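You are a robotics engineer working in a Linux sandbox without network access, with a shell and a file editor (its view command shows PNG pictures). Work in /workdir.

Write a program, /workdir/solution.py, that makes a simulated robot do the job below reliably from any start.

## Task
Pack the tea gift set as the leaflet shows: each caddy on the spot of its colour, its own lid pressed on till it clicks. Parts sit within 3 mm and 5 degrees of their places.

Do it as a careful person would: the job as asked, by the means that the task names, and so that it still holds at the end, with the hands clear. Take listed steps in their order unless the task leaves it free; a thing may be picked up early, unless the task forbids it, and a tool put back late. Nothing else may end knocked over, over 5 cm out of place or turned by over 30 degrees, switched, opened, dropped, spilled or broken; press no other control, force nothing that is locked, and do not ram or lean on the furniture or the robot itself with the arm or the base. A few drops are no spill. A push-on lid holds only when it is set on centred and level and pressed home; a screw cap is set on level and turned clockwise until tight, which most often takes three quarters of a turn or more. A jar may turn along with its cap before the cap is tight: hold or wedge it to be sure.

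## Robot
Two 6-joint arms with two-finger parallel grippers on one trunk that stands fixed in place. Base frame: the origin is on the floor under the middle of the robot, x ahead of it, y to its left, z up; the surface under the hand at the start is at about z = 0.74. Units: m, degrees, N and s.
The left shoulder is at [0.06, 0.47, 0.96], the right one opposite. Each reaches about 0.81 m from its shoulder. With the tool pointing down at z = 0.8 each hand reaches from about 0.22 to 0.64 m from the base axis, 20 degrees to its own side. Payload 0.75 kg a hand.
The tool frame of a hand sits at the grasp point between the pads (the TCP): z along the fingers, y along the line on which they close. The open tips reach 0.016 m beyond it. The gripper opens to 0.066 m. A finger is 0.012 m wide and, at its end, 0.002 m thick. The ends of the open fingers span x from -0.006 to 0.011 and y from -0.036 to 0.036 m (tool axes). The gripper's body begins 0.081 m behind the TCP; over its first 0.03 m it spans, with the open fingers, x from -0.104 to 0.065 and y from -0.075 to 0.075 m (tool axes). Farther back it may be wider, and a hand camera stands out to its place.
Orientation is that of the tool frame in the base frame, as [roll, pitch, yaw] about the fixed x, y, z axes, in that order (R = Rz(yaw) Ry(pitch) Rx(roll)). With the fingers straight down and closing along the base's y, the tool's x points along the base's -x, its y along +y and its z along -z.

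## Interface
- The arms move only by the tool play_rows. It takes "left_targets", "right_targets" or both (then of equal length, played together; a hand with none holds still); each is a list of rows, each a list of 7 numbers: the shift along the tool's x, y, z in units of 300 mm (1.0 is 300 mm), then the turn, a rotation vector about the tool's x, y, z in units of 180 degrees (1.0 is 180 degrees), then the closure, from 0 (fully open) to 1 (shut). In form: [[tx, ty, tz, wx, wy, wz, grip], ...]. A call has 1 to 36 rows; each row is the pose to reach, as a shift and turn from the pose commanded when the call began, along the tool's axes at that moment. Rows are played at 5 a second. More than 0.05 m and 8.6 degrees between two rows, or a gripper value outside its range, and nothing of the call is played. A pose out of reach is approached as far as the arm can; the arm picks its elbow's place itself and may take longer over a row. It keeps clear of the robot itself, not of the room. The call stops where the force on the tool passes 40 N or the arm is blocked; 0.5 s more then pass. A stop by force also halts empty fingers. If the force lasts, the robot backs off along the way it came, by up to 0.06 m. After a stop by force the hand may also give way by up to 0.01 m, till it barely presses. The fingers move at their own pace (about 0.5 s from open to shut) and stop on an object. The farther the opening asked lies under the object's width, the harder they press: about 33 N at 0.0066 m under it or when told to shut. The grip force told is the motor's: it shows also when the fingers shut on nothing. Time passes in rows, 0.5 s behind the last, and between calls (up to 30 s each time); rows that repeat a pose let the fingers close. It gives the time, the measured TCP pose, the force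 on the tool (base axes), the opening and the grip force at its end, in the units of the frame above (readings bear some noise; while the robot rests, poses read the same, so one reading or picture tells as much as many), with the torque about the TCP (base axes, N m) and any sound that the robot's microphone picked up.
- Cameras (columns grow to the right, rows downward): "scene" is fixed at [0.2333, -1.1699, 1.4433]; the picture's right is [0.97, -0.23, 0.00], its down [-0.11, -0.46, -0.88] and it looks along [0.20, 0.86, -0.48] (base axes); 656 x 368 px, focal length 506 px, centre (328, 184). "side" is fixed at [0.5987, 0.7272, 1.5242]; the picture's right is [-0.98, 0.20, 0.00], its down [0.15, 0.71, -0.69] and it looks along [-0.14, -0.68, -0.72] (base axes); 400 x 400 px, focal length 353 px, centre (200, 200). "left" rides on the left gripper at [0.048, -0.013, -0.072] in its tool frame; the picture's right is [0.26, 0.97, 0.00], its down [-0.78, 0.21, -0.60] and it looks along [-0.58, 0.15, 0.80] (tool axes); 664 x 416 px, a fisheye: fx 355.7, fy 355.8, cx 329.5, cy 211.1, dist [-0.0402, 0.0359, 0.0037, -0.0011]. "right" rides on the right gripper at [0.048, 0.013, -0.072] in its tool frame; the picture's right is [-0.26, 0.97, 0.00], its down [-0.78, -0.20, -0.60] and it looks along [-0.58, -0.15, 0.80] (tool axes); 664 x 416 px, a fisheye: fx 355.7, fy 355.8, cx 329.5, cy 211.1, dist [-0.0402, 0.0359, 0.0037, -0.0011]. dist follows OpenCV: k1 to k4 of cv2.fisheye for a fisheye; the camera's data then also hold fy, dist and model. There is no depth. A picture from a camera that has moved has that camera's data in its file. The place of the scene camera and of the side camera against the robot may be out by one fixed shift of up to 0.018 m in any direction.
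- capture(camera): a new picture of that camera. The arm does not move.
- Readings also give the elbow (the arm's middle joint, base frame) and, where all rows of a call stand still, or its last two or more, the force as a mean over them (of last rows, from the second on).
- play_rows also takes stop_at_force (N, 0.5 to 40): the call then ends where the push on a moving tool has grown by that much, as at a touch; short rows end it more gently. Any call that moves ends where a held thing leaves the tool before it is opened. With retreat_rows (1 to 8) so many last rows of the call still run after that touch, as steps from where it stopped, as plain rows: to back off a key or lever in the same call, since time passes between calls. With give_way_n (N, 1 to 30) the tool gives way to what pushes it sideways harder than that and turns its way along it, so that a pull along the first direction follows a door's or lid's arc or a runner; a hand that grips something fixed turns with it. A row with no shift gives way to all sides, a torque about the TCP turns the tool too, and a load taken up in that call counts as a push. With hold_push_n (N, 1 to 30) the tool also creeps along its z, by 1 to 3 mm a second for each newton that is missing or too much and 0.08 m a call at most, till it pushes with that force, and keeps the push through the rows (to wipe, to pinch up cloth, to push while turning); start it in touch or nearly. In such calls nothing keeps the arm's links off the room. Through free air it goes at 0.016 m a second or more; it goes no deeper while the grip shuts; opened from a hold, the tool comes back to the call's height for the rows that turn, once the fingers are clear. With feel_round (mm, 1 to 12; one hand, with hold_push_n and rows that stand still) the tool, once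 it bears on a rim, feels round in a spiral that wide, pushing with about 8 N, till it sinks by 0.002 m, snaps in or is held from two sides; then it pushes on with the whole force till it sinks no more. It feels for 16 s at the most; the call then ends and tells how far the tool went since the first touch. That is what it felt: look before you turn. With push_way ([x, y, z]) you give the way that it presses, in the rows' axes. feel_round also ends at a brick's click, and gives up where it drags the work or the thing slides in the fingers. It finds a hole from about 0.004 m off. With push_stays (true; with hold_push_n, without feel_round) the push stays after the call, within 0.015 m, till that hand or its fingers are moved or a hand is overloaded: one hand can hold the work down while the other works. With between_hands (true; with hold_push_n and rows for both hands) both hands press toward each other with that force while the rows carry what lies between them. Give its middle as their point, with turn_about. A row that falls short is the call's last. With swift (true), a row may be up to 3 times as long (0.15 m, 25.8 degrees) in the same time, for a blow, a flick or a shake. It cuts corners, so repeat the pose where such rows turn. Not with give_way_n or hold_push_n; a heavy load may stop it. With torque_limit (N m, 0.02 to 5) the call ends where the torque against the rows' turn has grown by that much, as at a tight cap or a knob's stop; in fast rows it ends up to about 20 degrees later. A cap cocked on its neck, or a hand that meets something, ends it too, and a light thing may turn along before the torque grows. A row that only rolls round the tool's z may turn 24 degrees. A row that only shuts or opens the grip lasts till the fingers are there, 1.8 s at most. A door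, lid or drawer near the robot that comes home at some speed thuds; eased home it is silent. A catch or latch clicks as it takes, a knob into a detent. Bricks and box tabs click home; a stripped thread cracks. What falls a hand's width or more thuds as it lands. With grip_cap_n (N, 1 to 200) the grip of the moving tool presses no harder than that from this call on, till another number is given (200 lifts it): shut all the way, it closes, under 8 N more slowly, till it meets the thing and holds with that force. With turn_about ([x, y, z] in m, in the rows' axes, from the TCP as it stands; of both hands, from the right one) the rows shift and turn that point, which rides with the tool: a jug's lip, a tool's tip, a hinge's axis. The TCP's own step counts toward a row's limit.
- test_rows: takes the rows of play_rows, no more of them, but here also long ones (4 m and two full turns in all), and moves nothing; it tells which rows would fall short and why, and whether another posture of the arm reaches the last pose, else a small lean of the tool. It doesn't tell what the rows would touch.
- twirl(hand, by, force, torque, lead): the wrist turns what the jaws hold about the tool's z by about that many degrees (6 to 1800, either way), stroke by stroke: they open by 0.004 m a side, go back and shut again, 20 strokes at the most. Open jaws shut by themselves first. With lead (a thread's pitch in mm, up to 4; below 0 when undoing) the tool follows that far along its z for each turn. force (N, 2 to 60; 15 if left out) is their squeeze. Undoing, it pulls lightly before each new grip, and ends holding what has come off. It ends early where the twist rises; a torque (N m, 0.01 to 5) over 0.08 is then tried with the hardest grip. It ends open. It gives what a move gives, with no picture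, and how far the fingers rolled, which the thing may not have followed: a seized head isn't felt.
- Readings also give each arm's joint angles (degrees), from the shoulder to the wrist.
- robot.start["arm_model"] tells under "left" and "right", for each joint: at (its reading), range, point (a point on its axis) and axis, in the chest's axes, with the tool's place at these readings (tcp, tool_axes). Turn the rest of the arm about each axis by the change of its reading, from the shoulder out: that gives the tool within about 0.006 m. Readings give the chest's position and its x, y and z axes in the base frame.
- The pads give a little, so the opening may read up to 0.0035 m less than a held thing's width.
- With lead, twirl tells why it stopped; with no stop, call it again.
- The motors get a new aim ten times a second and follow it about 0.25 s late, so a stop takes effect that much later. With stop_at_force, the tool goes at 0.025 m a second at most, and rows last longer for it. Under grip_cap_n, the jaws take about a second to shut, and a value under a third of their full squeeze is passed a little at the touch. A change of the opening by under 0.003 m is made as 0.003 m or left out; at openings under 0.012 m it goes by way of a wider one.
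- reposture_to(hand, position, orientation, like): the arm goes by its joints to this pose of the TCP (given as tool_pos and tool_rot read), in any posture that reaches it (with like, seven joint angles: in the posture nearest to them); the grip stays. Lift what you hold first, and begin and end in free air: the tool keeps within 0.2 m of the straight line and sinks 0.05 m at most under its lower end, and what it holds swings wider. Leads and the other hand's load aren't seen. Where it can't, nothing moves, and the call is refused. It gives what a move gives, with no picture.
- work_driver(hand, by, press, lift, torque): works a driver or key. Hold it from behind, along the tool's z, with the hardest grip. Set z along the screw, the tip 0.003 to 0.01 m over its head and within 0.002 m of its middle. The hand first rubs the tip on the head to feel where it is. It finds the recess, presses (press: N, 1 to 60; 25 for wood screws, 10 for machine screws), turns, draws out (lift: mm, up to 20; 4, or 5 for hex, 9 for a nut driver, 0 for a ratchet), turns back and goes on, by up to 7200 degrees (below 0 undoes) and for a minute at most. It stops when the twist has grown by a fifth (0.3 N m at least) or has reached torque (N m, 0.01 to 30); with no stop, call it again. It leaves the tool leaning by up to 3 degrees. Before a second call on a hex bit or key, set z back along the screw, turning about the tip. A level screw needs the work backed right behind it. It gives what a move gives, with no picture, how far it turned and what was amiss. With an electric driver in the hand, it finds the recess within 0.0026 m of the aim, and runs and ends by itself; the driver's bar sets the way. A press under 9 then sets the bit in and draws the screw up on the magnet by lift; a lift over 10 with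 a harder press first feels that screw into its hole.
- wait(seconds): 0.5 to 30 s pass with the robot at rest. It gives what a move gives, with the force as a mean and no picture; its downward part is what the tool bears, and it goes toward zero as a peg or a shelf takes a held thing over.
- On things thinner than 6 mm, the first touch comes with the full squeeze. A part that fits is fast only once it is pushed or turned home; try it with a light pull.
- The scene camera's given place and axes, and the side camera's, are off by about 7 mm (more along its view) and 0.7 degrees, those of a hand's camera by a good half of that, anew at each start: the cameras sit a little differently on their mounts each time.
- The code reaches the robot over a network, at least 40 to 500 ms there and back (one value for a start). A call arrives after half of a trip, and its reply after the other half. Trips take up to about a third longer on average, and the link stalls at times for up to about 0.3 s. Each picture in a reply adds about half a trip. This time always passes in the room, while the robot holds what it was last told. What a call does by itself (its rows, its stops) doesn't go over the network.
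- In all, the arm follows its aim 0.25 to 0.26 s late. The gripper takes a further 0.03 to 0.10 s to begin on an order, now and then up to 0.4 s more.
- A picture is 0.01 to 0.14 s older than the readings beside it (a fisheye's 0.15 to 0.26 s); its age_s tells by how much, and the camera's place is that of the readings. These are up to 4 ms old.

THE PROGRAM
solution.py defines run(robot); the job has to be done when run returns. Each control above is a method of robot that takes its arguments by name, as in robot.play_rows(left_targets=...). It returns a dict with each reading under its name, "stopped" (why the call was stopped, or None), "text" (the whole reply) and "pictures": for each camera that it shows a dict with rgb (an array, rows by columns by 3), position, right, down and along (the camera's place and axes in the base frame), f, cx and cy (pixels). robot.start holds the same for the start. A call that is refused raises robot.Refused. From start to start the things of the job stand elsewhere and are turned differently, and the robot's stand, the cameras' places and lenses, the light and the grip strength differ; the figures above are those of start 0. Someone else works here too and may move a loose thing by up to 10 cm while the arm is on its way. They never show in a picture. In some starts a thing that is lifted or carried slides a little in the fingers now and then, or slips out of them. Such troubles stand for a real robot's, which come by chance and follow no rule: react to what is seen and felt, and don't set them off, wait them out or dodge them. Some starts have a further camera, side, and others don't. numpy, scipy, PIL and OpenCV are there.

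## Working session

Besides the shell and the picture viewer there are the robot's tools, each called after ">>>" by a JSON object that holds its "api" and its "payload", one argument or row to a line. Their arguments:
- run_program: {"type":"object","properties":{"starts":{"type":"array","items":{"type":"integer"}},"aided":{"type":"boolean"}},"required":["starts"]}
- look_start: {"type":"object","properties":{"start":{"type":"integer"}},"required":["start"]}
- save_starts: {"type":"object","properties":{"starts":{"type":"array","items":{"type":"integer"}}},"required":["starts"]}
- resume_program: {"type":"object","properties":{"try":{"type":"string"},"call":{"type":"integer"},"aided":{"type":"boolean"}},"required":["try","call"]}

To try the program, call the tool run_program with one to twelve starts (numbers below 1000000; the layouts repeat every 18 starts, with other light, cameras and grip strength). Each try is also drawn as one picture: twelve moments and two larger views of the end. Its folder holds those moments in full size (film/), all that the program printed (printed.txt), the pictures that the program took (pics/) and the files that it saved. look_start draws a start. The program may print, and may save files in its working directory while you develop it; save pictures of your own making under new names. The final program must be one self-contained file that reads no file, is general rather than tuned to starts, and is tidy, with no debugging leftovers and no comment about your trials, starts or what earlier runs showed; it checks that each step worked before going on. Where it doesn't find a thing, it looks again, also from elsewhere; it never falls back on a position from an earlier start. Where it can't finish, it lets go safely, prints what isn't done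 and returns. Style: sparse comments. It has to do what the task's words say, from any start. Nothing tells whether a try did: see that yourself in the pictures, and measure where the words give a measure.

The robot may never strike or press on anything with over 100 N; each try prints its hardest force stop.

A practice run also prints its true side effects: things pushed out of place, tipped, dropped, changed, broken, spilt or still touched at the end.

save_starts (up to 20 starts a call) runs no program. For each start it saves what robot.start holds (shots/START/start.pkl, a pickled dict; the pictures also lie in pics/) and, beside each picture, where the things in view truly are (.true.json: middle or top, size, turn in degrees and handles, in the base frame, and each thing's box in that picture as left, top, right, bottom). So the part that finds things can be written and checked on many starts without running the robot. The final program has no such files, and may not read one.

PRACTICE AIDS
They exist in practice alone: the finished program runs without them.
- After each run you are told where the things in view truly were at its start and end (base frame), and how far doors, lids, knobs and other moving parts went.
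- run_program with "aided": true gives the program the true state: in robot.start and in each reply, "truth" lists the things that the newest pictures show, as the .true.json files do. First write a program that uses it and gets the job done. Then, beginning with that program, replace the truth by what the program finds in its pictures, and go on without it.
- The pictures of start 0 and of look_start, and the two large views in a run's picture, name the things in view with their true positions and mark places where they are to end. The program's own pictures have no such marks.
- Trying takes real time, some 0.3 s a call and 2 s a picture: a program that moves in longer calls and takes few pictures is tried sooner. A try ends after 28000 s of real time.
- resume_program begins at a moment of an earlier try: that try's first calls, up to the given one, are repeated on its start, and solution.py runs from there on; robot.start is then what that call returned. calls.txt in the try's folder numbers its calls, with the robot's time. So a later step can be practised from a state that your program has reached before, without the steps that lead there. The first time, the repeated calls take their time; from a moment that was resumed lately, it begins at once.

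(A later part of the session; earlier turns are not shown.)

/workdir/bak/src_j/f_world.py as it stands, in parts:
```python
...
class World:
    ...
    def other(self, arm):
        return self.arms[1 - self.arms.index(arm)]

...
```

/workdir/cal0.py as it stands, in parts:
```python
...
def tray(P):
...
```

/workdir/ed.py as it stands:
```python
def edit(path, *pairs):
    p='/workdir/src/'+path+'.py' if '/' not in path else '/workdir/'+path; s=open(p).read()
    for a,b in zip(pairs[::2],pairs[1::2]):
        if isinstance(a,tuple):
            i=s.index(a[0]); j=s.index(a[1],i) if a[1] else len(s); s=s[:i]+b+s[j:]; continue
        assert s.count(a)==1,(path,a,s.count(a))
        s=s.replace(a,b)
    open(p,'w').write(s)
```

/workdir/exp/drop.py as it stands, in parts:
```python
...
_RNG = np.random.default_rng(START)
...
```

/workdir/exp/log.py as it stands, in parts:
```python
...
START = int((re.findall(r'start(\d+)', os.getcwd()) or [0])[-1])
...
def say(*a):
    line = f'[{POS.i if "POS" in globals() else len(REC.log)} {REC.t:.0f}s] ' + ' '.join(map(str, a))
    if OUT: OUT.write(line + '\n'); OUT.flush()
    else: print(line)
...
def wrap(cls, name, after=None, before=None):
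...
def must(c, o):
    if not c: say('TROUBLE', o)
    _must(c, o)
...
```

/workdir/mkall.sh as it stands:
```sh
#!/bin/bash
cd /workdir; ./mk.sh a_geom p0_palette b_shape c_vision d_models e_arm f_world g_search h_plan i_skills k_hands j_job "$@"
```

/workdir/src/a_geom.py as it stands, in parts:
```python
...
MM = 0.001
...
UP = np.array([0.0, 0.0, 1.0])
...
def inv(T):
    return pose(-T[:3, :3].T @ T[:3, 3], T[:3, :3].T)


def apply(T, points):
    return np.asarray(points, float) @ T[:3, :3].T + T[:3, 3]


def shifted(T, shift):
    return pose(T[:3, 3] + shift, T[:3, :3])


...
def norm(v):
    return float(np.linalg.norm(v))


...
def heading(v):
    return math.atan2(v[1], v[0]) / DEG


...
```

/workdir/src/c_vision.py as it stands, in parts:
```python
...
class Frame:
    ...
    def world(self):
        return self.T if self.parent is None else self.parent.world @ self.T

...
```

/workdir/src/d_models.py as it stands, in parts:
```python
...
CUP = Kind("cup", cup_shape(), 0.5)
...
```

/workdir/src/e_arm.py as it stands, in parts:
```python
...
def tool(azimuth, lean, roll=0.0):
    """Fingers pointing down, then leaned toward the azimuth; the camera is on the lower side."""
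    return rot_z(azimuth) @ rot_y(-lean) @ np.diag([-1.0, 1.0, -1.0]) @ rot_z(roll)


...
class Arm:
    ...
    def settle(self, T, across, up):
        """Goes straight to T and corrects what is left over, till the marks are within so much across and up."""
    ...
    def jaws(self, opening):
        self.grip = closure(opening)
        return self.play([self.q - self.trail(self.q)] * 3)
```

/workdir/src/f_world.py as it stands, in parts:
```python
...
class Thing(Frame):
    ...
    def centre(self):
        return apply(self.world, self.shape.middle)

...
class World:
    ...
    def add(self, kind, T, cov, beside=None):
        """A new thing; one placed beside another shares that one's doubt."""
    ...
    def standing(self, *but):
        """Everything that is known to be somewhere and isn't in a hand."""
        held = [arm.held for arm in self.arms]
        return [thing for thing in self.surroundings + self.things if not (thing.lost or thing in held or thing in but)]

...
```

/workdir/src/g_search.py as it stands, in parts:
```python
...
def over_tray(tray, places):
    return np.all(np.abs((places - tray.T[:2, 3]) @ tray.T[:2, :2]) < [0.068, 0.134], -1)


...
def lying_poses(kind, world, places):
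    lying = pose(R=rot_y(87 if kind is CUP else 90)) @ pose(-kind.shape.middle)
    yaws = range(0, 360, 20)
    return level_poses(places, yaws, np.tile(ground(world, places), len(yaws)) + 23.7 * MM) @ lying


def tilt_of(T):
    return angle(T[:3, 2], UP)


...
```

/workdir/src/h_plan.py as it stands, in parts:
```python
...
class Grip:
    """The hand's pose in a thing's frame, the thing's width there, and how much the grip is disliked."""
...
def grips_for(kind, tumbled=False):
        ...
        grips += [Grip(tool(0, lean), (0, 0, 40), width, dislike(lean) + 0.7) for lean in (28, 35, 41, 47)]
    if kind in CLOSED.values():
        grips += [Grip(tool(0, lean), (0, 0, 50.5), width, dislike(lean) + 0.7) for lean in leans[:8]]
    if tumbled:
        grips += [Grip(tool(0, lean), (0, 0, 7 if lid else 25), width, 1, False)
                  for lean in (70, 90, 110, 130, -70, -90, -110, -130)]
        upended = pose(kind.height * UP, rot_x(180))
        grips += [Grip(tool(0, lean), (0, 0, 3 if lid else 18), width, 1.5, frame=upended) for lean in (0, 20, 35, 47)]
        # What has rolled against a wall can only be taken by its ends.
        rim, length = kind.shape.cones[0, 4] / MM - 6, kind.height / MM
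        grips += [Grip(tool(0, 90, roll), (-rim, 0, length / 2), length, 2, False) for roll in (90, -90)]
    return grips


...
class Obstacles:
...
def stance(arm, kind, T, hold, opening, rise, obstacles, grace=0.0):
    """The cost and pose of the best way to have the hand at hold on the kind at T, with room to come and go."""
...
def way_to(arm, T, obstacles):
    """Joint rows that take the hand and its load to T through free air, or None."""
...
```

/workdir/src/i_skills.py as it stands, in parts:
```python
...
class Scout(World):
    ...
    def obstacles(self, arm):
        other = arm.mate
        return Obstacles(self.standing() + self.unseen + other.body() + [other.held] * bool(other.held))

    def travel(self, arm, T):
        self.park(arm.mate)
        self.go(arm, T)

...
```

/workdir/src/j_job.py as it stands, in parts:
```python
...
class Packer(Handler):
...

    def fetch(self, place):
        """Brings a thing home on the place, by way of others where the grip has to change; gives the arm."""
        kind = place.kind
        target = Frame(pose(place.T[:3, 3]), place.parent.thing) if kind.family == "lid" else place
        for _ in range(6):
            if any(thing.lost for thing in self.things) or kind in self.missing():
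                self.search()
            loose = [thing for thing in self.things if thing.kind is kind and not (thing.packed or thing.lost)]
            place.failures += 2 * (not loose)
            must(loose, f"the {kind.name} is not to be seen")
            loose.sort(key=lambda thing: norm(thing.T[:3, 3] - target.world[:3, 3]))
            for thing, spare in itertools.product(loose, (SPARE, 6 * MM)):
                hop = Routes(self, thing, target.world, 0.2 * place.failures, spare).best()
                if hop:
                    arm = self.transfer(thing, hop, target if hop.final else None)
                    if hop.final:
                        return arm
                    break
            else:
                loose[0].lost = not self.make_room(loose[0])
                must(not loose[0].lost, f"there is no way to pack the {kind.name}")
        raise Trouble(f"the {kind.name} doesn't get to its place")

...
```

```bash
cd /workdir; export OMP_NUM_THREADS=1; python - <<'E'
from ed import edit
edit('h_plan', '''        # What has rolled against a wall can only be taken by its ends.
        rim, length = kind.shape.cones[0, 4] / MM - 6, kind.height / MM
        grips += [Grip(tool(0, 90, roll), (-rim, 0, length / 2), length, 2, False) for roll in (90, -90)]
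''', '''        # What has rolled against a wall can only be taken by its ends, and in a compartment only above its axis.
        length = kind.height / MM
        grips += [Grip(tool(0, 90, roll), (-up, 0, length / 2), length, 1.5 + up / 20, False)
                  for roll in (90, -90) for up in (10, 14, 18)[:2 if kind is CUP else 3]]
        grips += [Grip(tool(0, lean), (-12, 0, 25), width - 2, 3, False) for lean in (90, 110) if not lid]
''')
edit('j_job', '''            loose.sort(key=lambda thing: norm(thing.T[:3, 3] - target.world[:3, 3]))
''', '''            loose = self.first_in_line(loose, target)
''', '''    def fetch(self, place):
''', '''    def first_in_line(self, loose, target):
        """The loose things in the order to try for a target; whatever lies on it has to come out first."""
        def distance(thing):
            return norm((thing.centre - target.world[:3, 3])[:2])

        on_it = [other for other in self.standing() if other.kind.round and not other.packed and distance(other) < 0.04]
        loose = [thing for thing in loose if thing in on_it or not on_it]
        must(loose, "something else lies in the place")
        return sorted(loose, key=distance)

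    def fetch(self, place):
''')
E
cat >> exp/drop.py <<'E'
if 3200 <= START < 3400:
    _FAM = 'caddy' if START >= 3300 else 'cup'
    _STEPS = [0, 1, 2] if _FAM == 'caddy' else [0, 1, 4]
    _LAID, _PHASE = set(), {'on': True}
    def _steep_first(r, b, res, *a):
        if r.thing.kind.family != _FAM: return
        if not r.tumbled and not r.thing.fallen:
            steep = {k: v for k, v in r.here.items() if 126 < tilt_of(k[1].T) < 140 and k[1].T[0, 2] * 1 != 0 and k in r.there}
            if steep and len(_LAID) < 3: r.here = steep
        elif r.tumbled and over_tray(r.world.tray, r.thing.centre[:2]):
            ends = {k: v for k, v in r.here.items() if abs(k[1].T[2, 1]) > .99}; side = {k: v for k, v in r.here.items() if k not in ends}
            say('DROP options ends', len(ends), 'side', len(side), 'at', (apply(inv(r.world.tray.T), r.thing.centre) * 1e3).round(), 'yaw', round(heading(r.thing.T[:3, 2])))
            r.here = (side or ends) if START % 2 else (ends or side)
    wrap(Routes, '__init__', after=_steep_first)
    def _lay_in(w, arm, target, rise):
        th = arm.held
        if th.kind.family != _FAM or not isinstance(target, Place) or target in _LAID or len(_LAID) >= 3: return
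        ob = Obstacles(w.standing()); at = target.world[:2, 3] + _RNG.uniform(-.003, .003, 2)
        P = lying_poses(th.kind, w, at[None])
        for T in _RNG.permutation(P[[0, 9]] if _FAM == 'caddy' else P):
            T = shifted(T, 15 * MM * UP)
            hand = stance(arm, th.kind, T, inv(th.T), arm.width + .008, .03, ob)[1]
            if hand is not None and way_to(arm, shifted(hand, .03 * UP), w.obstacles(arm)):
                _LAID.add(target); w.travel(arm, shifted(hand, .03 * UP)); arm.low = True
                arm.settle(hand, 1.5 * MM, 2 * MM); arm.jaws(arm.width + .01); arm.jaws(arm.width); say('DROP laid in', round(heading(T[:3, 2])))
                must(False, 'dev drop')
        say('DROP cannot lay in')
    wrap(Handler, 'carry', before=_lay_in)
E
./mkall.sh exp/log.py exp/drop.py; python t77.py | head
```

```text
2743 solution.py
unused arg held_state r
unused arg released r
unused arg released arm
unused arg snap b
unused arg snap r
unused arg _trim b
unused arg _trim r
unused arg _arm_drop target
unused arg _arm_drop rise
unused arg _ends_only b
```

>>> {"api": "run_program", "payload": {
  "starts": [3204,3205,3206,3209,3212,3213,3214,3217,3312,3317],
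  "aided": true
}}

```text
start 3204: the program ran to its end; ended at 1096 s after 490 calls; force stops 0; side effects: none; picture: runs/036_start3204/film.png
truly, at the start (base frame, m): long divider middle [0.485, -0.22, 0.765], turned 0.0 degrees; short divider middle [0.33, -0.02, 0.765], turned -90.0 degrees; short divider middle [0.37, -0.02, 0.765], turned -90.0 degrees; short divider middle [0.41, -0.02, 0.765], turned -90.0 degrees; green tea caddy middle [0.518, 0.427, 0.778], turned -141.0 degrees; tea cup middle [0.639, 0.237, 0.773], turned 40.0 degrees; blue tea caddy middle [0.525, 0.28, 0.778], turned -90.0 degrees; tea cup middle [0.525, 0.195, 0.773], turned -90.0 degrees; orange tea caddy middle [0.619, 0.444, 0.775], turned 30.0 degrees; tea cup middle [0.431, 0.208, 0.773], turned 61.0 degrees; black tea caddy middle [0.423, 0.378, 0.778], turned -74.0 degrees; tea cup middle [0.31, 0.414, 0.773], turned 24.0 degrees; case cover middle [0.487, -0.41, 0.803], turned -1.0 degrees; green caddy lid middle [0.597, 0.329, 0.756], turned 73.0 degrees; blue caddy lid middle [0.325, 0.342, 0.756], turned -86.0 degrees; orange caddy lid middle [0.355, 0.186, 0.756], turned -81.0 degrees
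truly, at the end (base frame, m): long divider middle [0.537, -0.017, 0.773], turned 90.0 degrees; short divider middle [0.537, -0.084, 0.773], turned 180.0 degrees; short divider middle [0.537, 0.049, 0.773], turned 0.0 degrees; short divider middle [0.537, -0.018, 0.773], turned 180.0 degrees; green tea caddy middle [0.518, 0.427, 0.778], turned -141.0 degrees; tea cup middle [0.504, 0.082, 0.781], turned -18.0 degrees; blue tea caddy middle [0.525, 0.28, 0.778], turned -90.0 degrees; tea cup middle [0.505, 0.016, 0.781], turned 107.0 degrees; orange tea caddy middle [0.619, 0.445, 0.775], turned 30.0 degrees; tea cup middle [0.504, -0.051, 0.781], turned -178.0 degrees; black tea caddy middle [0.423, 0.378, 0.778], turned -74.0 degrees; tea cup middle [0.504, -0.116, 0.781], turned -21.0 degrees; case cover middle [0.487, -0.41, 0.803], turned -1.0 degrees; green caddy lid middle [0.597, 0.329, 0.756], turned 73.0 degrees; blue caddy lid middle [0.325, 0.342, 0.756], turned -85.0 degrees; orange caddy lid middle [0.355, 0.186, 0.756], turned -81.0 degrees

start 3205: the program ran to its end; ended at 1360 s after 534 calls; force stops 0; side effects: none; picture: runs/036_start3205/film.png
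truly, at the start (base frame, m): long divider middle [0.485, -0.27, 0.765], turned 0.0 degrees; short divider middle [0.33, -0.07, 0.765], turned -90.0 degrees; short divider middle [0.37, -0.07, 0.765], turned -90.0 degrees; short divider middle [0.41, -0.07, 0.765], turned -90.0 degrees; green tea caddy middle [0.445, 0.267, 0.778], turned 146.0 degrees; tea cup middle [0.603, 0.164, 0.773], turned 12.0 degrees; blue tea caddy middle [0.679, 0.299, 0.775], turned -165.0 degrees; tea cup middle [0.399, 0.438, 0.763], turned -15.0 degrees; orange tea caddy middle [0.441, 0.151, 0.778], turned -26.0 degrees; tea cup middle [0.381, 0.043, 0.773], turned 75.0 degrees; black tea caddy middle [0.321, 0.222, 0.778], turned -15.0 degrees; tea cup middle [0.345, -0.186, 0.773], turned 54.0 degrees; case cover middle [0.518, -0.457, 0.803], turned 172.0 degrees; green caddy lid middle [0.534, 0.313, 0.756], turned -122.0 degrees; blue caddy lid middle [0.466, 0.4, 0.752], turned -1.0 degrees; orange caddy lid middle [0.579, 0.395, 0.753], turned 111.0 degrees
truly, at the end (base frame, m): long divider middle [0.539, -0.07, 0.773], turned 90.0 degrees; short divider middle [0.539, -0.137, 0.773], turned -180.0 degrees; short divider middle [0.539, -0.07, 0.773], turned 180.0 degrees; short divider middle [0.539, -0.004, 0.773], turned 180.0 degrees; green tea caddy middle [0.445, 0.267, 0.778], turned 146.0 degrees; tea cup middle [0.506, -0.169, 0.781], turned 7.0 degrees; blue tea caddy middle [0.679, 0.299, 0.775], turned -165.0 degrees; tea cup middle [0.506, 0.029, 0.781], turned 102.0 degrees; orange tea caddy middle [0.411, 0.159, 0.778], turned -26.0 degrees; tea cup middle [0.507, -0.037, 0.781], turned 1.0 degrees; black tea caddy middle [0.321, 0.222, 0.778], turned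 -15.0 degrees; tea cup middle [0.506, -0.103, 0.781], turned -53.0 degrees; case cover middle [0.518, -0.457, 0.803], turned 172.0 degrees; green caddy lid middle [0.534, 0.313, 0.756], turned -122.0 degrees; blue caddy lid middle [0.466, 0.4, 0.752], turned -1.0 degrees; orange caddy lid middle [0.579, 0.395, 0.753], turned 111.0 degrees

start 3206: the program ran to its end; ended at 1114 s after 394 calls; force stops 0; side effects: none; picture: runs/036_start3206/film.png
truly, at the start (base frame, m): long divider middle [0.485, -0.22, 0.765], turned 0.0 degrees; short divider middle [0.33, -0.02, 0.765], turned -90.0 degrees; short divider middle [0.37, -0.02, 0.765], turned -90.0 degrees; short divider middle [0.41, -0.02, 0.765], turned -90.0 degrees; green tea caddy middle [0.605, 0.28, 0.778], turned -90.0 degrees; tea cup middle [0.589, 0.176, 0.773], turned -80.0 degrees; blue tea caddy middle [0.525, 0.28, 0.778], turned -90.0 degrees; tea cup middle [0.373, 0.449, 0.764], turned 15.0 degrees; orange tea caddy middle [0.388, 0.29, 0.778], turned 0.0 degrees; tea cup middle [0.362, 0.373, 0.773], turned 165.0 degrees; black tea caddy middle [0.361, 0.122, 0.778], turned 43.0 degrees; tea cup middle [0.349, 0.215, 0.773], turned -141.0 degrees; case cover middle [0.474, -0.38, 0.803], turned -15.0 degrees; green caddy lid middle [0.643, 0.436, 0.754], turned 112.0 degrees; blue caddy lid middle [0.517, 0.396, 0.756], turned 52.0 degrees; orange caddy lid middle [0.445, 0.365, 0.756], turned 90.0 degrees
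truly, at the end (base frame, m): long divider middle [0.539, -0.016, 0.773], turned 90.0 degrees; short divider middle [0.539, -0.082, 0.773], turned 179.0 degrees; short divider middle [0.539, 0.049, 0.773], turned 0.0 degrees; short divider middle [0.539, -0.016, 0.773], turned 179.0 degrees; green tea caddy middle [0.605, 0.28, 0.778], turned -90.0 degrees; tea cup middle [0.506, -0.05, 0.781], turned 170.0 degrees; blue tea caddy middle [0.525, 0.28, 0.778], turned -90.0 degrees; tea cup middle [0.505, -0.115, 0.781], turned -136.0 degrees; orange tea caddy middle [0.388, 0.29, 0.778], turned 0.0 degrees; tea cup middle [0.509, 0.079, 0.78], turned 28.0 degrees; black tea caddy middle [0.361, 0.122, 0.778], turned 43.0 degrees; tea cup middle [0.506, 0.017, 0.781], turned 160.0 degrees; case cover middle [0.474, -0.38, 0.803], turned -15.0 degrees; green caddy lid middle [0.643, 0.436, 0.754], turned 112.0 degrees; blue caddy lid middle [0.517, 0.396, 0.756], turned 52.0 degrees; orange caddy lid middle [0.445, 0.365, 0.756], turned 90.0 degrees
Stopped: there is no way to pack the cup. Not packed: cup.

start 3209: the program ran to its end; ended at 1269 s after 472 calls; force stops 0; side effects: none; picture: runs/036_start3209/film.png
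truly, at the start (base frame, m): long divider middle [0.485, -0.22, 0.765], turned 0.0 degrees; short divider middle [0.33, -0.02, 0.765], turned -90.0 degrees; short divider middle [0.37, -0.02, 0.765], turned -90.0 degrees; short divider middle [0.41, -0.02, 0.765], turned -90.0 degrees; green tea caddy middle [0.615, 0.31, 0.778], turned -131.0 degrees; tea cup middle [0.638, 0.199, 0.773], turned 134.0 degrees; blue tea caddy middle [0.346, 0.369, 0.778], turned 169.0 degrees; tea cup middle [0.478, 0.186, 0.773], turned -76.0 degrees; orange tea caddy middle [0.445, 0.28, 0.778], turned -90.0 degrees; tea cup middle [0.394, 0.105, 0.773], turned -23.0 degrees; black tea caddy middle [0.414, 0.453, 0.773], turned -55.0 degrees; tea cup middle [0.349, 0.249, 0.773], turned 43.0 degrees; case cover middle [0.509, -0.43, 0.803], turned 77.0 degrees; green caddy lid middle [0.622, 0.435, 0.755], turned -96.0 degrees; blue caddy lid middle [0.509, 0.425, 0.756], turned 95.0 degrees; orange caddy lid middle [0.309, 0.144, 0.756], turned -59.0 degrees
truly, at the end (base frame, m): long divider middle [0.537, -0.02, 0.773], turned 90.0 degrees; short divider middle [0.537, -0.086, 0.773], turned 180.0 degrees; short divider middle [0.538, 0.045, 0.773], turned 0.0 degrees; short divider middle [0.537, -0.02, 0.773], turned 180.0 degrees; green tea caddy middle [0.615, 0.31, 0.778], turned -132.0 degrees; tea cup middle [0.509, 0.08, 0.78], turned -144.0 degrees; blue tea caddy middle [0.346, 0.369, 0.778], turned 169.0 degrees; tea cup middle [0.506, 0.013, 0.781], turned 6.0 degrees; orange tea caddy middle [0.445, 0.28, 0.778], turned -90.0 degrees; tea cup middle [0.505, -0.052, 0.781], turned -1.0 degrees; black tea caddy middle [0.414, 0.453, 0.773], turned -55.0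 degrees; tea cup middle [0.505, -0.119, 0.781], turned -27.0 degrees; case cover middle [0.509, -0.43, 0.803], turned 77.0 degrees; green caddy lid middle [0.622, 0.435, 0.755], turned -96.0 degrees; blue caddy lid middle [0.509, 0.425, 0.756], turned 95.0 degrees; orange caddy lid middle [0.309, 0.144, 0.756], turned -59.0 degrees
Stopped: there is no way to pack the cup. Not packed: cup.

start 3212: the program ran to its end; ended at 1194 s after 502 calls; force stops 0; side effects: none; picture: runs/036_start3212/film.png
truly, at the start (base frame, m): long divider middle [0.485, -0.22, 0.765], turned 0.0 degrees; short divider middle [0.33, -0.02, 0.765], turned -90.0 degrees; short divider middle [0.37, -0.02, 0.765], turned -90.0 degrees; short divider middle [0.41, -0.02, 0.765], turned -90.0 degrees; green tea caddy middle [0.635, 0.263, 0.778], turned -73.0 degrees; tea cup middle [0.605, 0.195, 0.773], turned -90.0 degrees; blue tea caddy middle [0.458, 0.275, 0.778], turned -116.0 degrees; tea cup middle [0.541, 0.364, 0.773], turned -176.0 degrees; orange tea caddy middle [0.312, 0.444, 0.775], turned -44.0 degrees; tea cup middle [0.431, 0.473, 0.764], turned 17.0 degrees; black tea caddy middle [0.343, 0.247, 0.778], turned 153.0 degrees; tea cup middle [0.364, 0.164, 0.773], turned -139.0 degrees; case cover middle [0.546, -0.396, 0.803], turned -173.0 degrees; green caddy lid middle [0.658, 0.352, 0.756], turned -133.0 degrees; blue caddy lid middle [0.524, 0.446, 0.752], turned 165.0 degrees; orange caddy lid middle [0.473, 0.194, 0.756], turned 153.0 degrees
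truly, at the end (base frame, m): long divider middle [0.518, -0.01, 0.773], turned 91.0 degrees; short divider middle [0.52, -0.077, 0.773], turned -179.0 degrees; short divider middle [0.517, 0.056, 0.773], turned 1.0 degrees; short divider middle [0.518, -0.01, 0.773], turned -179.0 degrees; green tea caddy middle [0.635, 0.263, 0.778], turned -73.0 degrees; tea cup middle [0.488, -0.111, 0.781], turned 145.0 degrees; blue tea caddy middle [0.458, 0.275, 0.778], turned -116.0 degrees; tea cup middle [0.484, 0.022, 0.781], turned 42.0 degrees; orange tea caddy middle [0.312, 0.444, 0.775], turned -44.0 degrees; tea cup middle [0.484, 0.088, 0.781], turned -26.0 degrees; black tea caddy middle [0.343, 0.247, 0.778], turned 153.0 degrees; tea cup middle [0.487, -0.045, 0.781], turned 78.0 degrees; case cover middle [0.546, -0.396, 0.803], turned -173.0 degrees; green caddy lid middle [0.658, 0.352, 0.756], turned -133.0 degrees; blue caddy lid middle [0.524, 0.446, 0.752], turned 165.0 degrees; orange caddy lid middle [0.473, 0.194, 0.756], turned 153.0 degrees

start 3213: the program ran to its end; ended at 1544 s after 526 calls; force stops 0; side effects: none; picture: runs/036_start3213/film.png
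truly, at the start (base frame, m): long divider middle [0.485, -0.22, 0.765], turned 0.0 degrees; short divider middle [0.33, -0.02, 0.765], turned -90.0 degrees; short divider middle [0.37, -0.02, 0.765], turned -90.0 degrees; short divider middle [0.41, -0.02, 0.765], turned -90.0 degrees; green tea caddy middle [0.593, 0.291, 0.778], turned 87.0 degrees; tea cup middle [0.631, 0.169, 0.773], turned -163.0 degrees; blue tea caddy middle [0.516, 0.316, 0.778], turned -173.0 degrees; tea cup middle [0.553, 0.482, 0.763], turned 3.0 degrees; orange tea caddy middle [0.366, 0.12, 0.778], turned 5.0 degrees; tea cup middle [0.507, 0.175, 0.773], turned 66.0 degrees; black tea caddy middle [0.399, 0.428, 0.778], turned 6.0 degrees; tea cup middle [0.448, 0.356, 0.773], turned 93.0 degrees; case cover middle [0.524, -0.356, 0.803], turned -20.0 degrees; green caddy lid middle [0.647, 0.381, 0.756], turned -159.0 degrees; blue caddy lid middle [0.352, 0.289, 0.756], turned 25.0 degrees; orange caddy lid middle [0.471, 0.439, 0.754], turned -164.0 degrees
truly, at the end (base frame, m): long divider middle [0.613, 0.192, 0.773], turned 172.0 degrees; short divider middle [0.678, 0.182, 0.773], turned -98.0 degrees; short divider middle [0.548, 0.201, 0.773], turned 82.0 degrees; short divider middle [0.613, 0.191, 0.773], turned -98.0 degrees; green tea caddy middle [0.587, 0.299, 0.778], turned 92.0 degrees; tea cup middle [0.634, 0.29, 0.772], turned 144.0 degrees; blue tea caddy middle [0.516, 0.316, 0.778], turned -173.0 degrees; tea cup middle [0.553, 0.482, 0.763], turned 3.0 degrees; orange tea caddy middle [0.366, 0.12, 0.778], turned 5.0 degrees; tea cup middle [0.568, 0.168, 0.78], turned 164.0 degrees; black tea caddy middle [0.399, 0.428, 0.778], turned 6.0 degrees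; tea cup middle [0.448, 0.356, 0.773], turned 92.0 degrees; case cover middle [0.494, -0.352, 0.803], turned -20.0 degrees; green caddy lid middle [0.647, 0.381, 0.756], turned -159.0 degrees; blue caddy lid middle [0.352, 0.289, 0.756], turned 25.0 degrees; orange caddy lid middle [0.471, 0.44, 0.753], turned -164.0 degrees
Stopped: something has moved. Not packed: long divider, short divider, short divider, short divider, cup, cup, cup, cup.

start 3214: the program ran to its end; ended at 1261 s after 483 calls; force stops 0; side effects: none; picture: runs/036_start3214/film.png
truly, at the start (base frame, m): long divider middle [0.485, -0.22, 0.765], turned 0.0 degrees; short divider middle [0.33, -0.02, 0.765], turned -90.0 degrees; short divider middle [0.37, -0.02, 0.765], turned -90.0 degrees; short divider middle [0.41, -0.02, 0.765], turned -90.0 degrees; green tea caddy middle [0.651, 0.332, 0.778], turned -41.0 degrees; tea cup middle [0.662, 0.236, 0.773], turned 81.0 degrees; blue tea caddy middle [0.355, 0.122, 0.778], turned -80.0 degrees; tea cup middle [0.637, 0.424, 0.773], turned -153.0 degrees; orange tea caddy middle [0.518, 0.192, 0.778], turned 57.0 degrees; tea cup middle [0.408, 0.219, 0.773], turned 35.0 degrees; black tea caddy middle [0.307, 0.289, 0.778], turned -119.0 degrees; tea cup middle [0.326, 0.207, 0.773], turned 85.0 degrees; case cover middle [0.479, -0.442, 0.803], turned -136.0 degrees; green caddy lid middle [0.553, 0.365, 0.756], turned -45.0 degrees; blue caddy lid middle [0.445, 0.437, 0.754], turned 30.0 degrees; orange caddy lid middle [0.406, 0.328, 0.756], turned -13.0 degrees
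truly, at the end (base frame, m): long divider middle [0.541, -0.021, 0.773], turned 89.0 degrees; short divider middle [0.54, -0.086, 0.773], turned 179.0 degrees; short divider middle [0.542, 0.046, 0.773], turned -1.0 degrees; short divider middle [0.541, -0.021, 0.773], turned 180.0 degrees; green tea caddy middle [0.651, 0.332, 0.778], turned -42.0 degrees; tea cup middle [0.508, -0.12, 0.781], turned -1.0 degrees; blue tea caddy middle [0.355, 0.122, 0.778], turned -80.0 degrees; tea cup middle [0.509, 0.078, 0.781], turned 162.0 degrees; orange tea caddy middle [0.518, 0.192, 0.778], turned 57.0 degrees; tea cup middle [0.51, 0.013, 0.78], turned -143.0 degrees; black tea caddy middle [0.307, 0.289, 0.778], turned -119.0 degrees; tea cup middle [0.508, -0.053, 0.781], turned -129.0 degrees; case cover middle [0.479, -0.442, 0.803], turned -136.0 degrees; green caddy lid middle [0.553, 0.365, 0.756], turned -46.0 degrees; blue caddy lid middle [0.445, 0.437, 0.754], turned 31.0 degrees; orange caddy lid middle [0.406, 0.328, 0.756], turned -13.0 degrees
Stopped: there is no way to pack the cup. Not packed: cup.

start 3217: the program ran to its end; ended at 959 s after 398 calls; force stops 0; side effects: none; picture: runs/036_start3217/film.png
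truly, at the start (base frame, m): long divider middle [0.485, -0.22, 0.765], turned 0.0 degrees; short divider middle [0.33, -0.02, 0.765], turned -90.0 degrees; short divider middle [0.37, -0.02, 0.765], turned -90.0 degrees; short divider middle [0.41, -0.02, 0.765], turned -90.0 degrees; green tea caddy middle [0.56, 0.265, 0.778], turned 151.0 degrees; tea cup middle [0.658, 0.287, 0.773], turned 82.0 degrees; blue tea caddy middle [0.324, 0.376, 0.778], turned -159.0 degrees; tea cup middle [0.489, 0.19, 0.773], turned -92.0 degrees; orange tea caddy middle [0.413, 0.428, 0.778], turned 84.0 degrees; tea cup middle [0.41, 0.117, 0.773], turned -18.0 degrees; black tea caddy middle [0.336, 0.275, 0.778], turned -15.0 degrees; tea cup middle [0.346, 0.199, 0.773], turned -29.0 degrees; case cover middle [0.466, -0.427, 0.803], turned -59.0 degrees; green caddy lid middle [0.641, 0.181, 0.756], turned 68.0 degrees; blue caddy lid middle [0.53, 0.41, 0.756], turned -104.0 degrees; orange caddy lid middle [0.62, 0.449, 0.752], turned -151.0 degrees
truly, at the end (base frame, m): long divider middle [0.54, -0.019, 0.773], turned 90.0 degrees; short divider middle [0.54, -0.085, 0.773], turned -180.0 degrees; short divider middle [0.539, 0.047, 0.773], turned 0.0 degrees; short divider middle [0.54, -0.019, 0.773], turned -180.0 degrees; green tea caddy middle [0.56, 0.265, 0.778], turned 151.0 degrees; tea cup middle [0.508, 0.08, 0.781], turned 126.0 degrees; blue tea caddy middle [0.324, 0.376, 0.778], turned -159.0 degrees; tea cup middle [0.507, -0.119, 0.781], turned 146.0 degrees; orange tea caddy middle [0.413, 0.428, 0.778], turned 84.0 degrees; tea cup middle [0.508, 0.014, 0.781], turned -18.0 degrees; black tea caddy middle [0.336, 0.275, 0.778], turned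 -15.0 degrees; tea cup middle [0.508, -0.052, 0.781], turned -134.0 degrees; case cover middle [0.466, -0.427, 0.803], turned -59.0 degrees; green caddy lid middle [0.641, 0.181, 0.756], turned 68.0 degrees; blue caddy lid middle [0.53, 0.41, 0.756], turned -104.0 degrees; orange caddy lid middle [0.62, 0.449, 0.752], turned -151.0 degrees

start 3312: the program ran to its end; ended at 1365 s after 534 calls; force stops 0; side effects: none; picture: runs/036_start3312/film.png
truly, at the start (base frame, m): long divider middle [0.485, -0.22, 0.765], turned 0.0 degrees; short divider middle [0.33, -0.02, 0.765], turned -90.0 degrees; short divider middle [0.37, -0.02, 0.765], turned -90.0 degrees; short divider middle [0.41, -0.02, 0.765], turned -90.0 degrees; green tea caddy middle [0.518, 0.427, 0.778], turned -141.0 degrees; tea cup middle [0.639, 0.237, 0.773], turned 40.0 degrees; blue tea caddy middle [0.525, 0.28, 0.778], turned -90.0 degrees; tea cup middle [0.525, 0.195, 0.773], turned -90.0 degrees; orange tea caddy middle [0.619, 0.444, 0.775], turned 30.0 degrees; tea cup middle [0.431, 0.208, 0.773], turned 61.0 degrees; black tea caddy middle [0.423, 0.378, 0.778], turned -74.0 degrees; tea cup middle [0.31, 0.414, 0.773], turned 24.0 degrees; case cover middle [0.487, -0.41, 0.803], turned -1.0 degrees; green caddy lid middle [0.597, 0.329, 0.756], turned 73.0 degrees; blue caddy lid middle [0.325, 0.342, 0.756], turned -86.0 degrees; orange caddy lid middle [0.355, 0.186, 0.756], turned -81.0 degrees
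truly, at the end (base frame, m): long divider middle [0.486, -0.22, 0.765], turned 0.0 degrees; short divider middle [0.33, -0.02, 0.765], turned -90.0 degrees; short divider middle [0.37, -0.02, 0.765], turned -90.0 degrees; short divider middle [0.41, -0.02, 0.765], turned -90.0 degrees; green tea caddy middle [0.518, 0.427, 0.778], turned -141.0 degrees; tea cup middle [0.639, 0.237, 0.773], turned 40.0 degrees; blue tea caddy middle [0.525, 0.28, 0.778], turned -90.0 degrees; tea cup middle [0.525, 0.195, 0.773], turned -90.0 degrees; orange tea caddy middle [0.619, 0.445, 0.775], turned 30.0 degrees; tea cup middle [0.431, 0.208, 0.773], turned 61.0 degrees; black tea caddy middle [0.423, 0.378, 0.778], turned -74.0 degrees; tea cup middle [0.31, 0.414, 0.773], turned 24.0 degrees; case cover middle [0.487, -0.41, 0.803], turned -1.0 degrees; green caddy lid middle [0.597, 0.329, 0.756], turned 73.0 degrees; blue caddy lid middle [0.325, 0.342, 0.756], turned -85.0 degrees; orange caddy lid middle [0.355, 0.186, 0.756], turned -81.0 degrees
Stopped: the long divider doesn't go in. Not packed: long divider, short divider, short divider, short divider, green caddy, blue caddy, orange caddy, black caddy.

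start 3317: the program ran to its end; ended at 1139 s after 432 calls; force stops 0; side effects: none; picture: runs/036_start3317/film.png
truly, at the start (base frame, m): long divider middle [0.485, -0.22, 0.765], turned 0.0 degrees; short divider middle [0.33, -0.02, 0.765], turned -90.0 degrees; short divider middle [0.37, -0.02, 0.765], turned -90.0 degrees; short divider middle [0.41, -0.02, 0.765], turned -90.0 degrees; green tea caddy middle [0.615, 0.31, 0.778], turned -131.0 degrees; tea cup middle [0.638, 0.199, 0.773], turned 134.0 degrees; blue tea caddy middle [0.346, 0.369, 0.778], turned 169.0 degrees; tea cup middle [0.478, 0.186, 0.773], turned -76.0 degrees; orange tea caddy middle [0.445, 0.28, 0.778], turned -90.0 degrees; tea cup middle [0.394, 0.105, 0.773], turned -23.0 degrees; black tea caddy middle [0.414, 0.453, 0.773], turned -55.0 degrees; tea cup middle [0.349, 0.249, 0.773], turned 43.0 degrees; case cover middle [0.509, -0.43, 0.803], turned 77.0 degrees; green caddy lid middle [0.622, 0.435, 0.755], turned -96.0 degrees; blue caddy lid middle [0.509, 0.425, 0.756], turned 95.0 degrees; orange caddy lid middle [0.309, 0.144, 0.756], turned -59.0 degrees
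truly, at the end (base frame, m): long divider middle [0.538, -0.021, 0.773], turned 90.0 degrees; short divider middle [0.538, -0.087, 0.773], turned 180.0 degrees; short divider middle [0.538, 0.045, 0.773], turned 0.0 degrees; short divider middle [0.538, -0.021, 0.773], turned 180.0 degrees; green tea caddy middle [0.572, 0.077, 0.786], turned -103.0 degrees; tea cup middle [0.638, 0.199, 0.773], turned 134.0 degrees; blue tea caddy middle [0.571, 0.012, 0.786], turned 64.0 degrees; tea cup middle [0.478, 0.186, 0.773], turned -76.0 degrees; orange tea caddy middle [0.572, -0.055, 0.781], turned -90.0 degrees; tea cup middle [0.394, 0.105, 0.773], turned -23.0 degrees; black tea caddy middle [0.57, -0.12, 0.786], turned 162.0 degrees; tea cup middle [0.349, 0.249, 0.773], turned 43.0 degrees; case cover middle [0.509, -0.43, 0.803], turned 77.0 degrees; green caddy lid middle [0.622, 0.435, 0.755], turned -96.0 degrees; blue caddy lid middle [0.509, 0.425, 0.756], turned 95.0 degrees; orange caddy lid middle [0.309, 0.144, 0.756], turned -59.0 degrees
Stopped: there is no way to pack the orange caddy. Not packed: orange caddy.
```

```bash
cd /workdir; cut -c1-200 runs/036_start3312/dev.txt | grep -v "settle\|jaws\|TEXT" | head -70
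```

```text
[44 103s] FOUND [('cover', 494, -407, 0), ('long div', 490, -217, 0), ('short di', 414, -17, 0), ('short di', 373, -17, 0), ('short di', 334, -18, 0), ('green ca', 518, 432, 0), ('blue cad', 527, 285,
[44 103s]  truth []
[44 103s] MAT [-0.4 -0.3 -0.  -0.   0.   0. ] ['green', 'blue', 'orange', 'black'] worst [('est-true [ 0.  -0.9 -1.4] tilt 0.0/0', 'cover'), ('est-true [0.  1.3 0.5] tilt 19.0/19', 'orange caddy'), ('
[44 103s] PICK long divider right lean 28 x -52 cost 1.1  open 19 tilt 0 final at [ 490. -217.  764.] q [ 40.  29. 113. -49.  27.  80.]
[45 140s]  vantage right long divider True [ 474. -287.  869.]
[46 140s]  watch 164/166 moved [ 0.   0.2  0.2 -0.  -0.   0. ] est-true [ 0.  -0.1 -0.8] tilt 0.1/0
[48 148s]  watch 129/132 moved [-0.  -0.3  0.1  0.1  0.   0.1] est-true [-0.  -0.4 -0.7] tilt 0.1/0
[50 150s]  watch 92/94 moved [ 0.1 -0.   0.  -0.  -0.  -0. ] est-true [ 0.  -0.4 -0.7] tilt 0.0/0
[58 162s]  hold 92/94 moved [0. 0. 0. 0. 0. 0.] w 2.2 est-true [-0.2  2.4 -1.6] tilt 0.4/0
[61 179s]  vantage left long divider True [435.  64. 915.]
[62 179s]  hold 141/154 moved [ 0.6 -0.1 -0.9  0.1  0.5 -0. ] w 2.2 est-true [-1.3  0.4  1.1] tilt 0.8/0
[65 183s]  hold 140/154 moved [-1.5 -0.1 -1.6  0.1 -0.3 -0. ] w 2.2 est-true [-2.7  0.5  1.2] tilt 0.3/1
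[67 186s]  hold 137/156 moved [ 1.2  0.   0.7 -0.   2.1 -0. ] w 2.2 est-true [-1.8  0.1  1.1] tilt 1.2/0
[67 186s] TROUBLE the long divider doesn't go in
[71 203s]  vantage left long divider True [455.  33. 914.]
[72 203s]  hold 151/168 moved [ 0.9 -0.1  1.   0.1  0.1  0. ] w 2.2 est-true [-1.9 -0.1  1.9] tilt 0.3/1
[74 206s]  hold 155/173 moved [-1.  -0.1 -1.2  0.1 -0.2 -0. ] w 2.2 est-true [-2.6 -0.1  1.8] tilt 0.3/1
[76 209s]  hold 164/177 moved [ 1.  -0.1  0.8  0.   1.9 -0. ] w 2.2 est-true [-2.7 -0.4  1.5] tilt 0.7/0
[76 209s] TROUBLE the long divider doesn't go in
[80 226s]  vantage left long divider True [407.  50. 893.]
[81 226s]  hold 151/168 moved [-1.2  0.1  0.2 -0.1 -3.2 -0.1] w 2.2 est-true [-1.8 -0.1  1.5] tilt 2.9/3
[84 230s]  hold 148/167 moved [-0.3 -0.1 -0.7  0.  -0.1 -0. ] w 2.2 est-true [-2.4  0.3  1.4] tilt 0.4/1
[86 233s]  hold 137/159 moved [ 1.3  0.   1.  -0.   2.3 -0. ] w 2.2 est-true [-1.7  0.1  1.3] tilt 1.1/1
[86 233s] TROUBLE the long divider doesn't go in
[87 236s] SET ASIDE long divider
[91 262s]  vantage left long divider True [485. -84. 870.]
[92 262s]  hold 142/148 moved [ 1.5 -0.3  1.3  0.1  0.5  0.1] w 2.2 est-true [1.5 2.  1. ] tilt 0.3/0
[94 264s]  hold 159/162 moved [-0.6 -0.  -0.7  0.  -0.2 -0.2] w 2.2 est-true [1.6 0.2 0.7] tilt 0.3/1
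[96 267s]  hold 206/214 moved [ 1.3  0.1  0.9 -0.1  1.7 -0.1] w 2.2 est-true [1.  0.6 1. ] tilt 0.6/0
[96 267s] TROUBLE the long divider doesn't go in
[100 287s]  vantage left long divider True [451. -82. 867.]
[101 287s]  hold 146/149 moved [ 1.3 -0.1  0.6  0.1  0.7  0. ] w 2.2 est-true [1.8 1.4 1.2] tilt 0.6/0
[103 289s]  hold 159/159 moved [-1.3 -0.1 -0.7  0.  -0.2 -0.1] w 2.2 est-true [1.4 0.5 1. ] tilt 0.4/1
[105 292s]  hold 158/158 moved [-0.1 -0.1 -0.2  0.  -0.1 -0.1] w 2.2 est-true [1.  0.6 0.8] tilt 0.1/0
[107 294s]  hold 185/205 moved [ 1.5 -0.1  1.2  0.   1.6  0. ] w 2.2 est-true [2.7 0.4 7.4] tilt 0.7/1
[107 294s] TROUBLE the long divider doesn't go in
[111 314s]  vantage left long divider True [471. -93. 867.]
[112 314s]  hold 138/147 moved [ 1.1 -0.1  0.7  0.1  0.6 -0.1] w 2.2 est-true [1.7 0.5 0.9] tilt 0.5/0
[114 316s]  hold 170/209 moved [-1.1 -0.1 -0.5  0.1 -0.3 -0.1] w 2.2 est-true [ 1.4 -0.5  0. ] tilt 0.2/0
[116 319s]  hold 193/208 moved [ 1.2  0.   0.7 -0.1  1.6  0. ] w 2.2 est-true [ 0.8 -0.1  0.9] tilt 0.5/0
[116 319s] TROUBLE the long divider doesn't go in
[117 322s] SET ASIDE long divider
[120 339s]  vantage left long divider True [470. -93. 871.]
[121 339s]  hold 144/154 moved [ 0.9 -0.   0.4  0.   0.4 -0.1] w 2.2 est-true [1.  0.5 1.2] tilt 0.5/0
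[123 341s]  hold 197/203 moved [-0.9 -0.  -0.8 -0.1 -0.3  0. ] w 2.2 est-true [0.9 0.5 0.4] tilt 0.4/0
[125 344s]  hold 116/129 moved [ 1.2 -0.2  0.9  0.1  1.5  0. ] w 2.2 est-true [0.8 0.4 0. ] tilt 1.1/1
[126 347s]   press 3 [ 0.7  1.   1.4  0.6  0.1 -0.5] F [1.33, 0.65, 7.97] q [ 44.  30. 118. -87.  28. 121.]
[127 347s]  hold 104/113 moved [ 0.7  0.   0.6 -0.1  0.4 -0.1] w 2.2 est-true [ 1.   0.1 -0.2] tilt 0.8/1
[128 349s]   rest [-0.   0.3 -0.1 -0.   0.   0.2]
[132 353s]  released 125/132 off [ 0.3 -1.2 -0.2  0.5  0.3 -0.2] est-true [ 1.2 -1.3 -0.8] tilt 0.6/0
[132 353s] AUDIT []
[132 353s] PICK long divider right lean 28 x -35 cost 1.2  open 19 tilt 1 final at [ 486. -216.  764.] q [ 38.  31. 109. -45.  27.  75.]
[134 370s]  vantage right long divider True [ 489. -317.  871.]
[135 370s]  watch 175/178 moved [ 0.1  0.   0.4 -0.2 -0.2  0.2] est-true [ 1.3 -1.  -0.4] tilt 0.3/0
[137 378s]  watch 126/134 moved [-0.   0.2  0.   0.7 -0.  -0.1] est-true [ 1.2 -0.9 -0.4] tilt 0.9/0
[139 380s]  watch 105/110 moved [ 0.  -0.1 -0.  -0.1  0.  -0. ] est-true [ 1.2 -0.9 -0.4] tilt 0.8/0
[144 389s]  hold 105/110 moved [0. 0. 0. 0. 0. 0.] w 2.2 est-true [ 1.2  2.4 -1.1] tilt 1.2/0
[147 405s]  vantage left long divider True [369.  99. 940.]
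[148 405s]  hold 97/110 moved [ 0.5 -0.  -0.8  0.   0.1 -0. ] w 2.2 est-true [-2.1 -0.2  1.6] tilt 0.3/1
[152 411s]  hold 74/88 moved [-1.6 -0.1 -1.5  0.  -0.3 -0.1] w 2.2 est-true [-2.1  0.2  1.6] tilt 0.2/1
[154 414s]  hold 113/122 moved [ 1.5 -0.   0.6  0.   3.1 -0. ] w 2.2 est-true [-2.5  0.1  1.1] tilt 2.6/2
[154 414s] TROUBLE the long divider doesn't go in
[158 430s]  vantage left long divider True [458.  77. 898.]
[159 430s]  hold 148/153 moved [-0.5 -0.3 -0.9  0.2  0.8  0.1] w 2.2 est-true [-1.9  0.6  1. ] tilt 0.7/1
[166 440s]  hold 134/144 moved [ 1.4 -0.1  1.2  0.1  1.6  0. ] w 2.2 est-true [-2.  -0.4  2.3] tilt 1.6/1
[168 443s]  hold 112/132 moved [ 2.5 -0.1  1.2  0.1  4.6 -0.1] w 2.2 est-true [-1.9 -0.4  1.6] tilt 5.9/5
[168 443s] TROUBLE the long divider doesn't go in
[172 460s]  vantage left long divider True [403.  67. 910.]
[173 460s]  hold 139/158 moved [-0.8 -0.  -0.6  0.  -0.3 -0. ] w 2.2 est-true [-2.7 -0.2  1.1] tilt 0.1/1
[175 463s]  hold 128/146 moved [ 1.1 -0.1  1.3  0.   0.7 -0.1] w 2.2 est-true [-2.8  0.1  1.8] tilt 0.5/0
```

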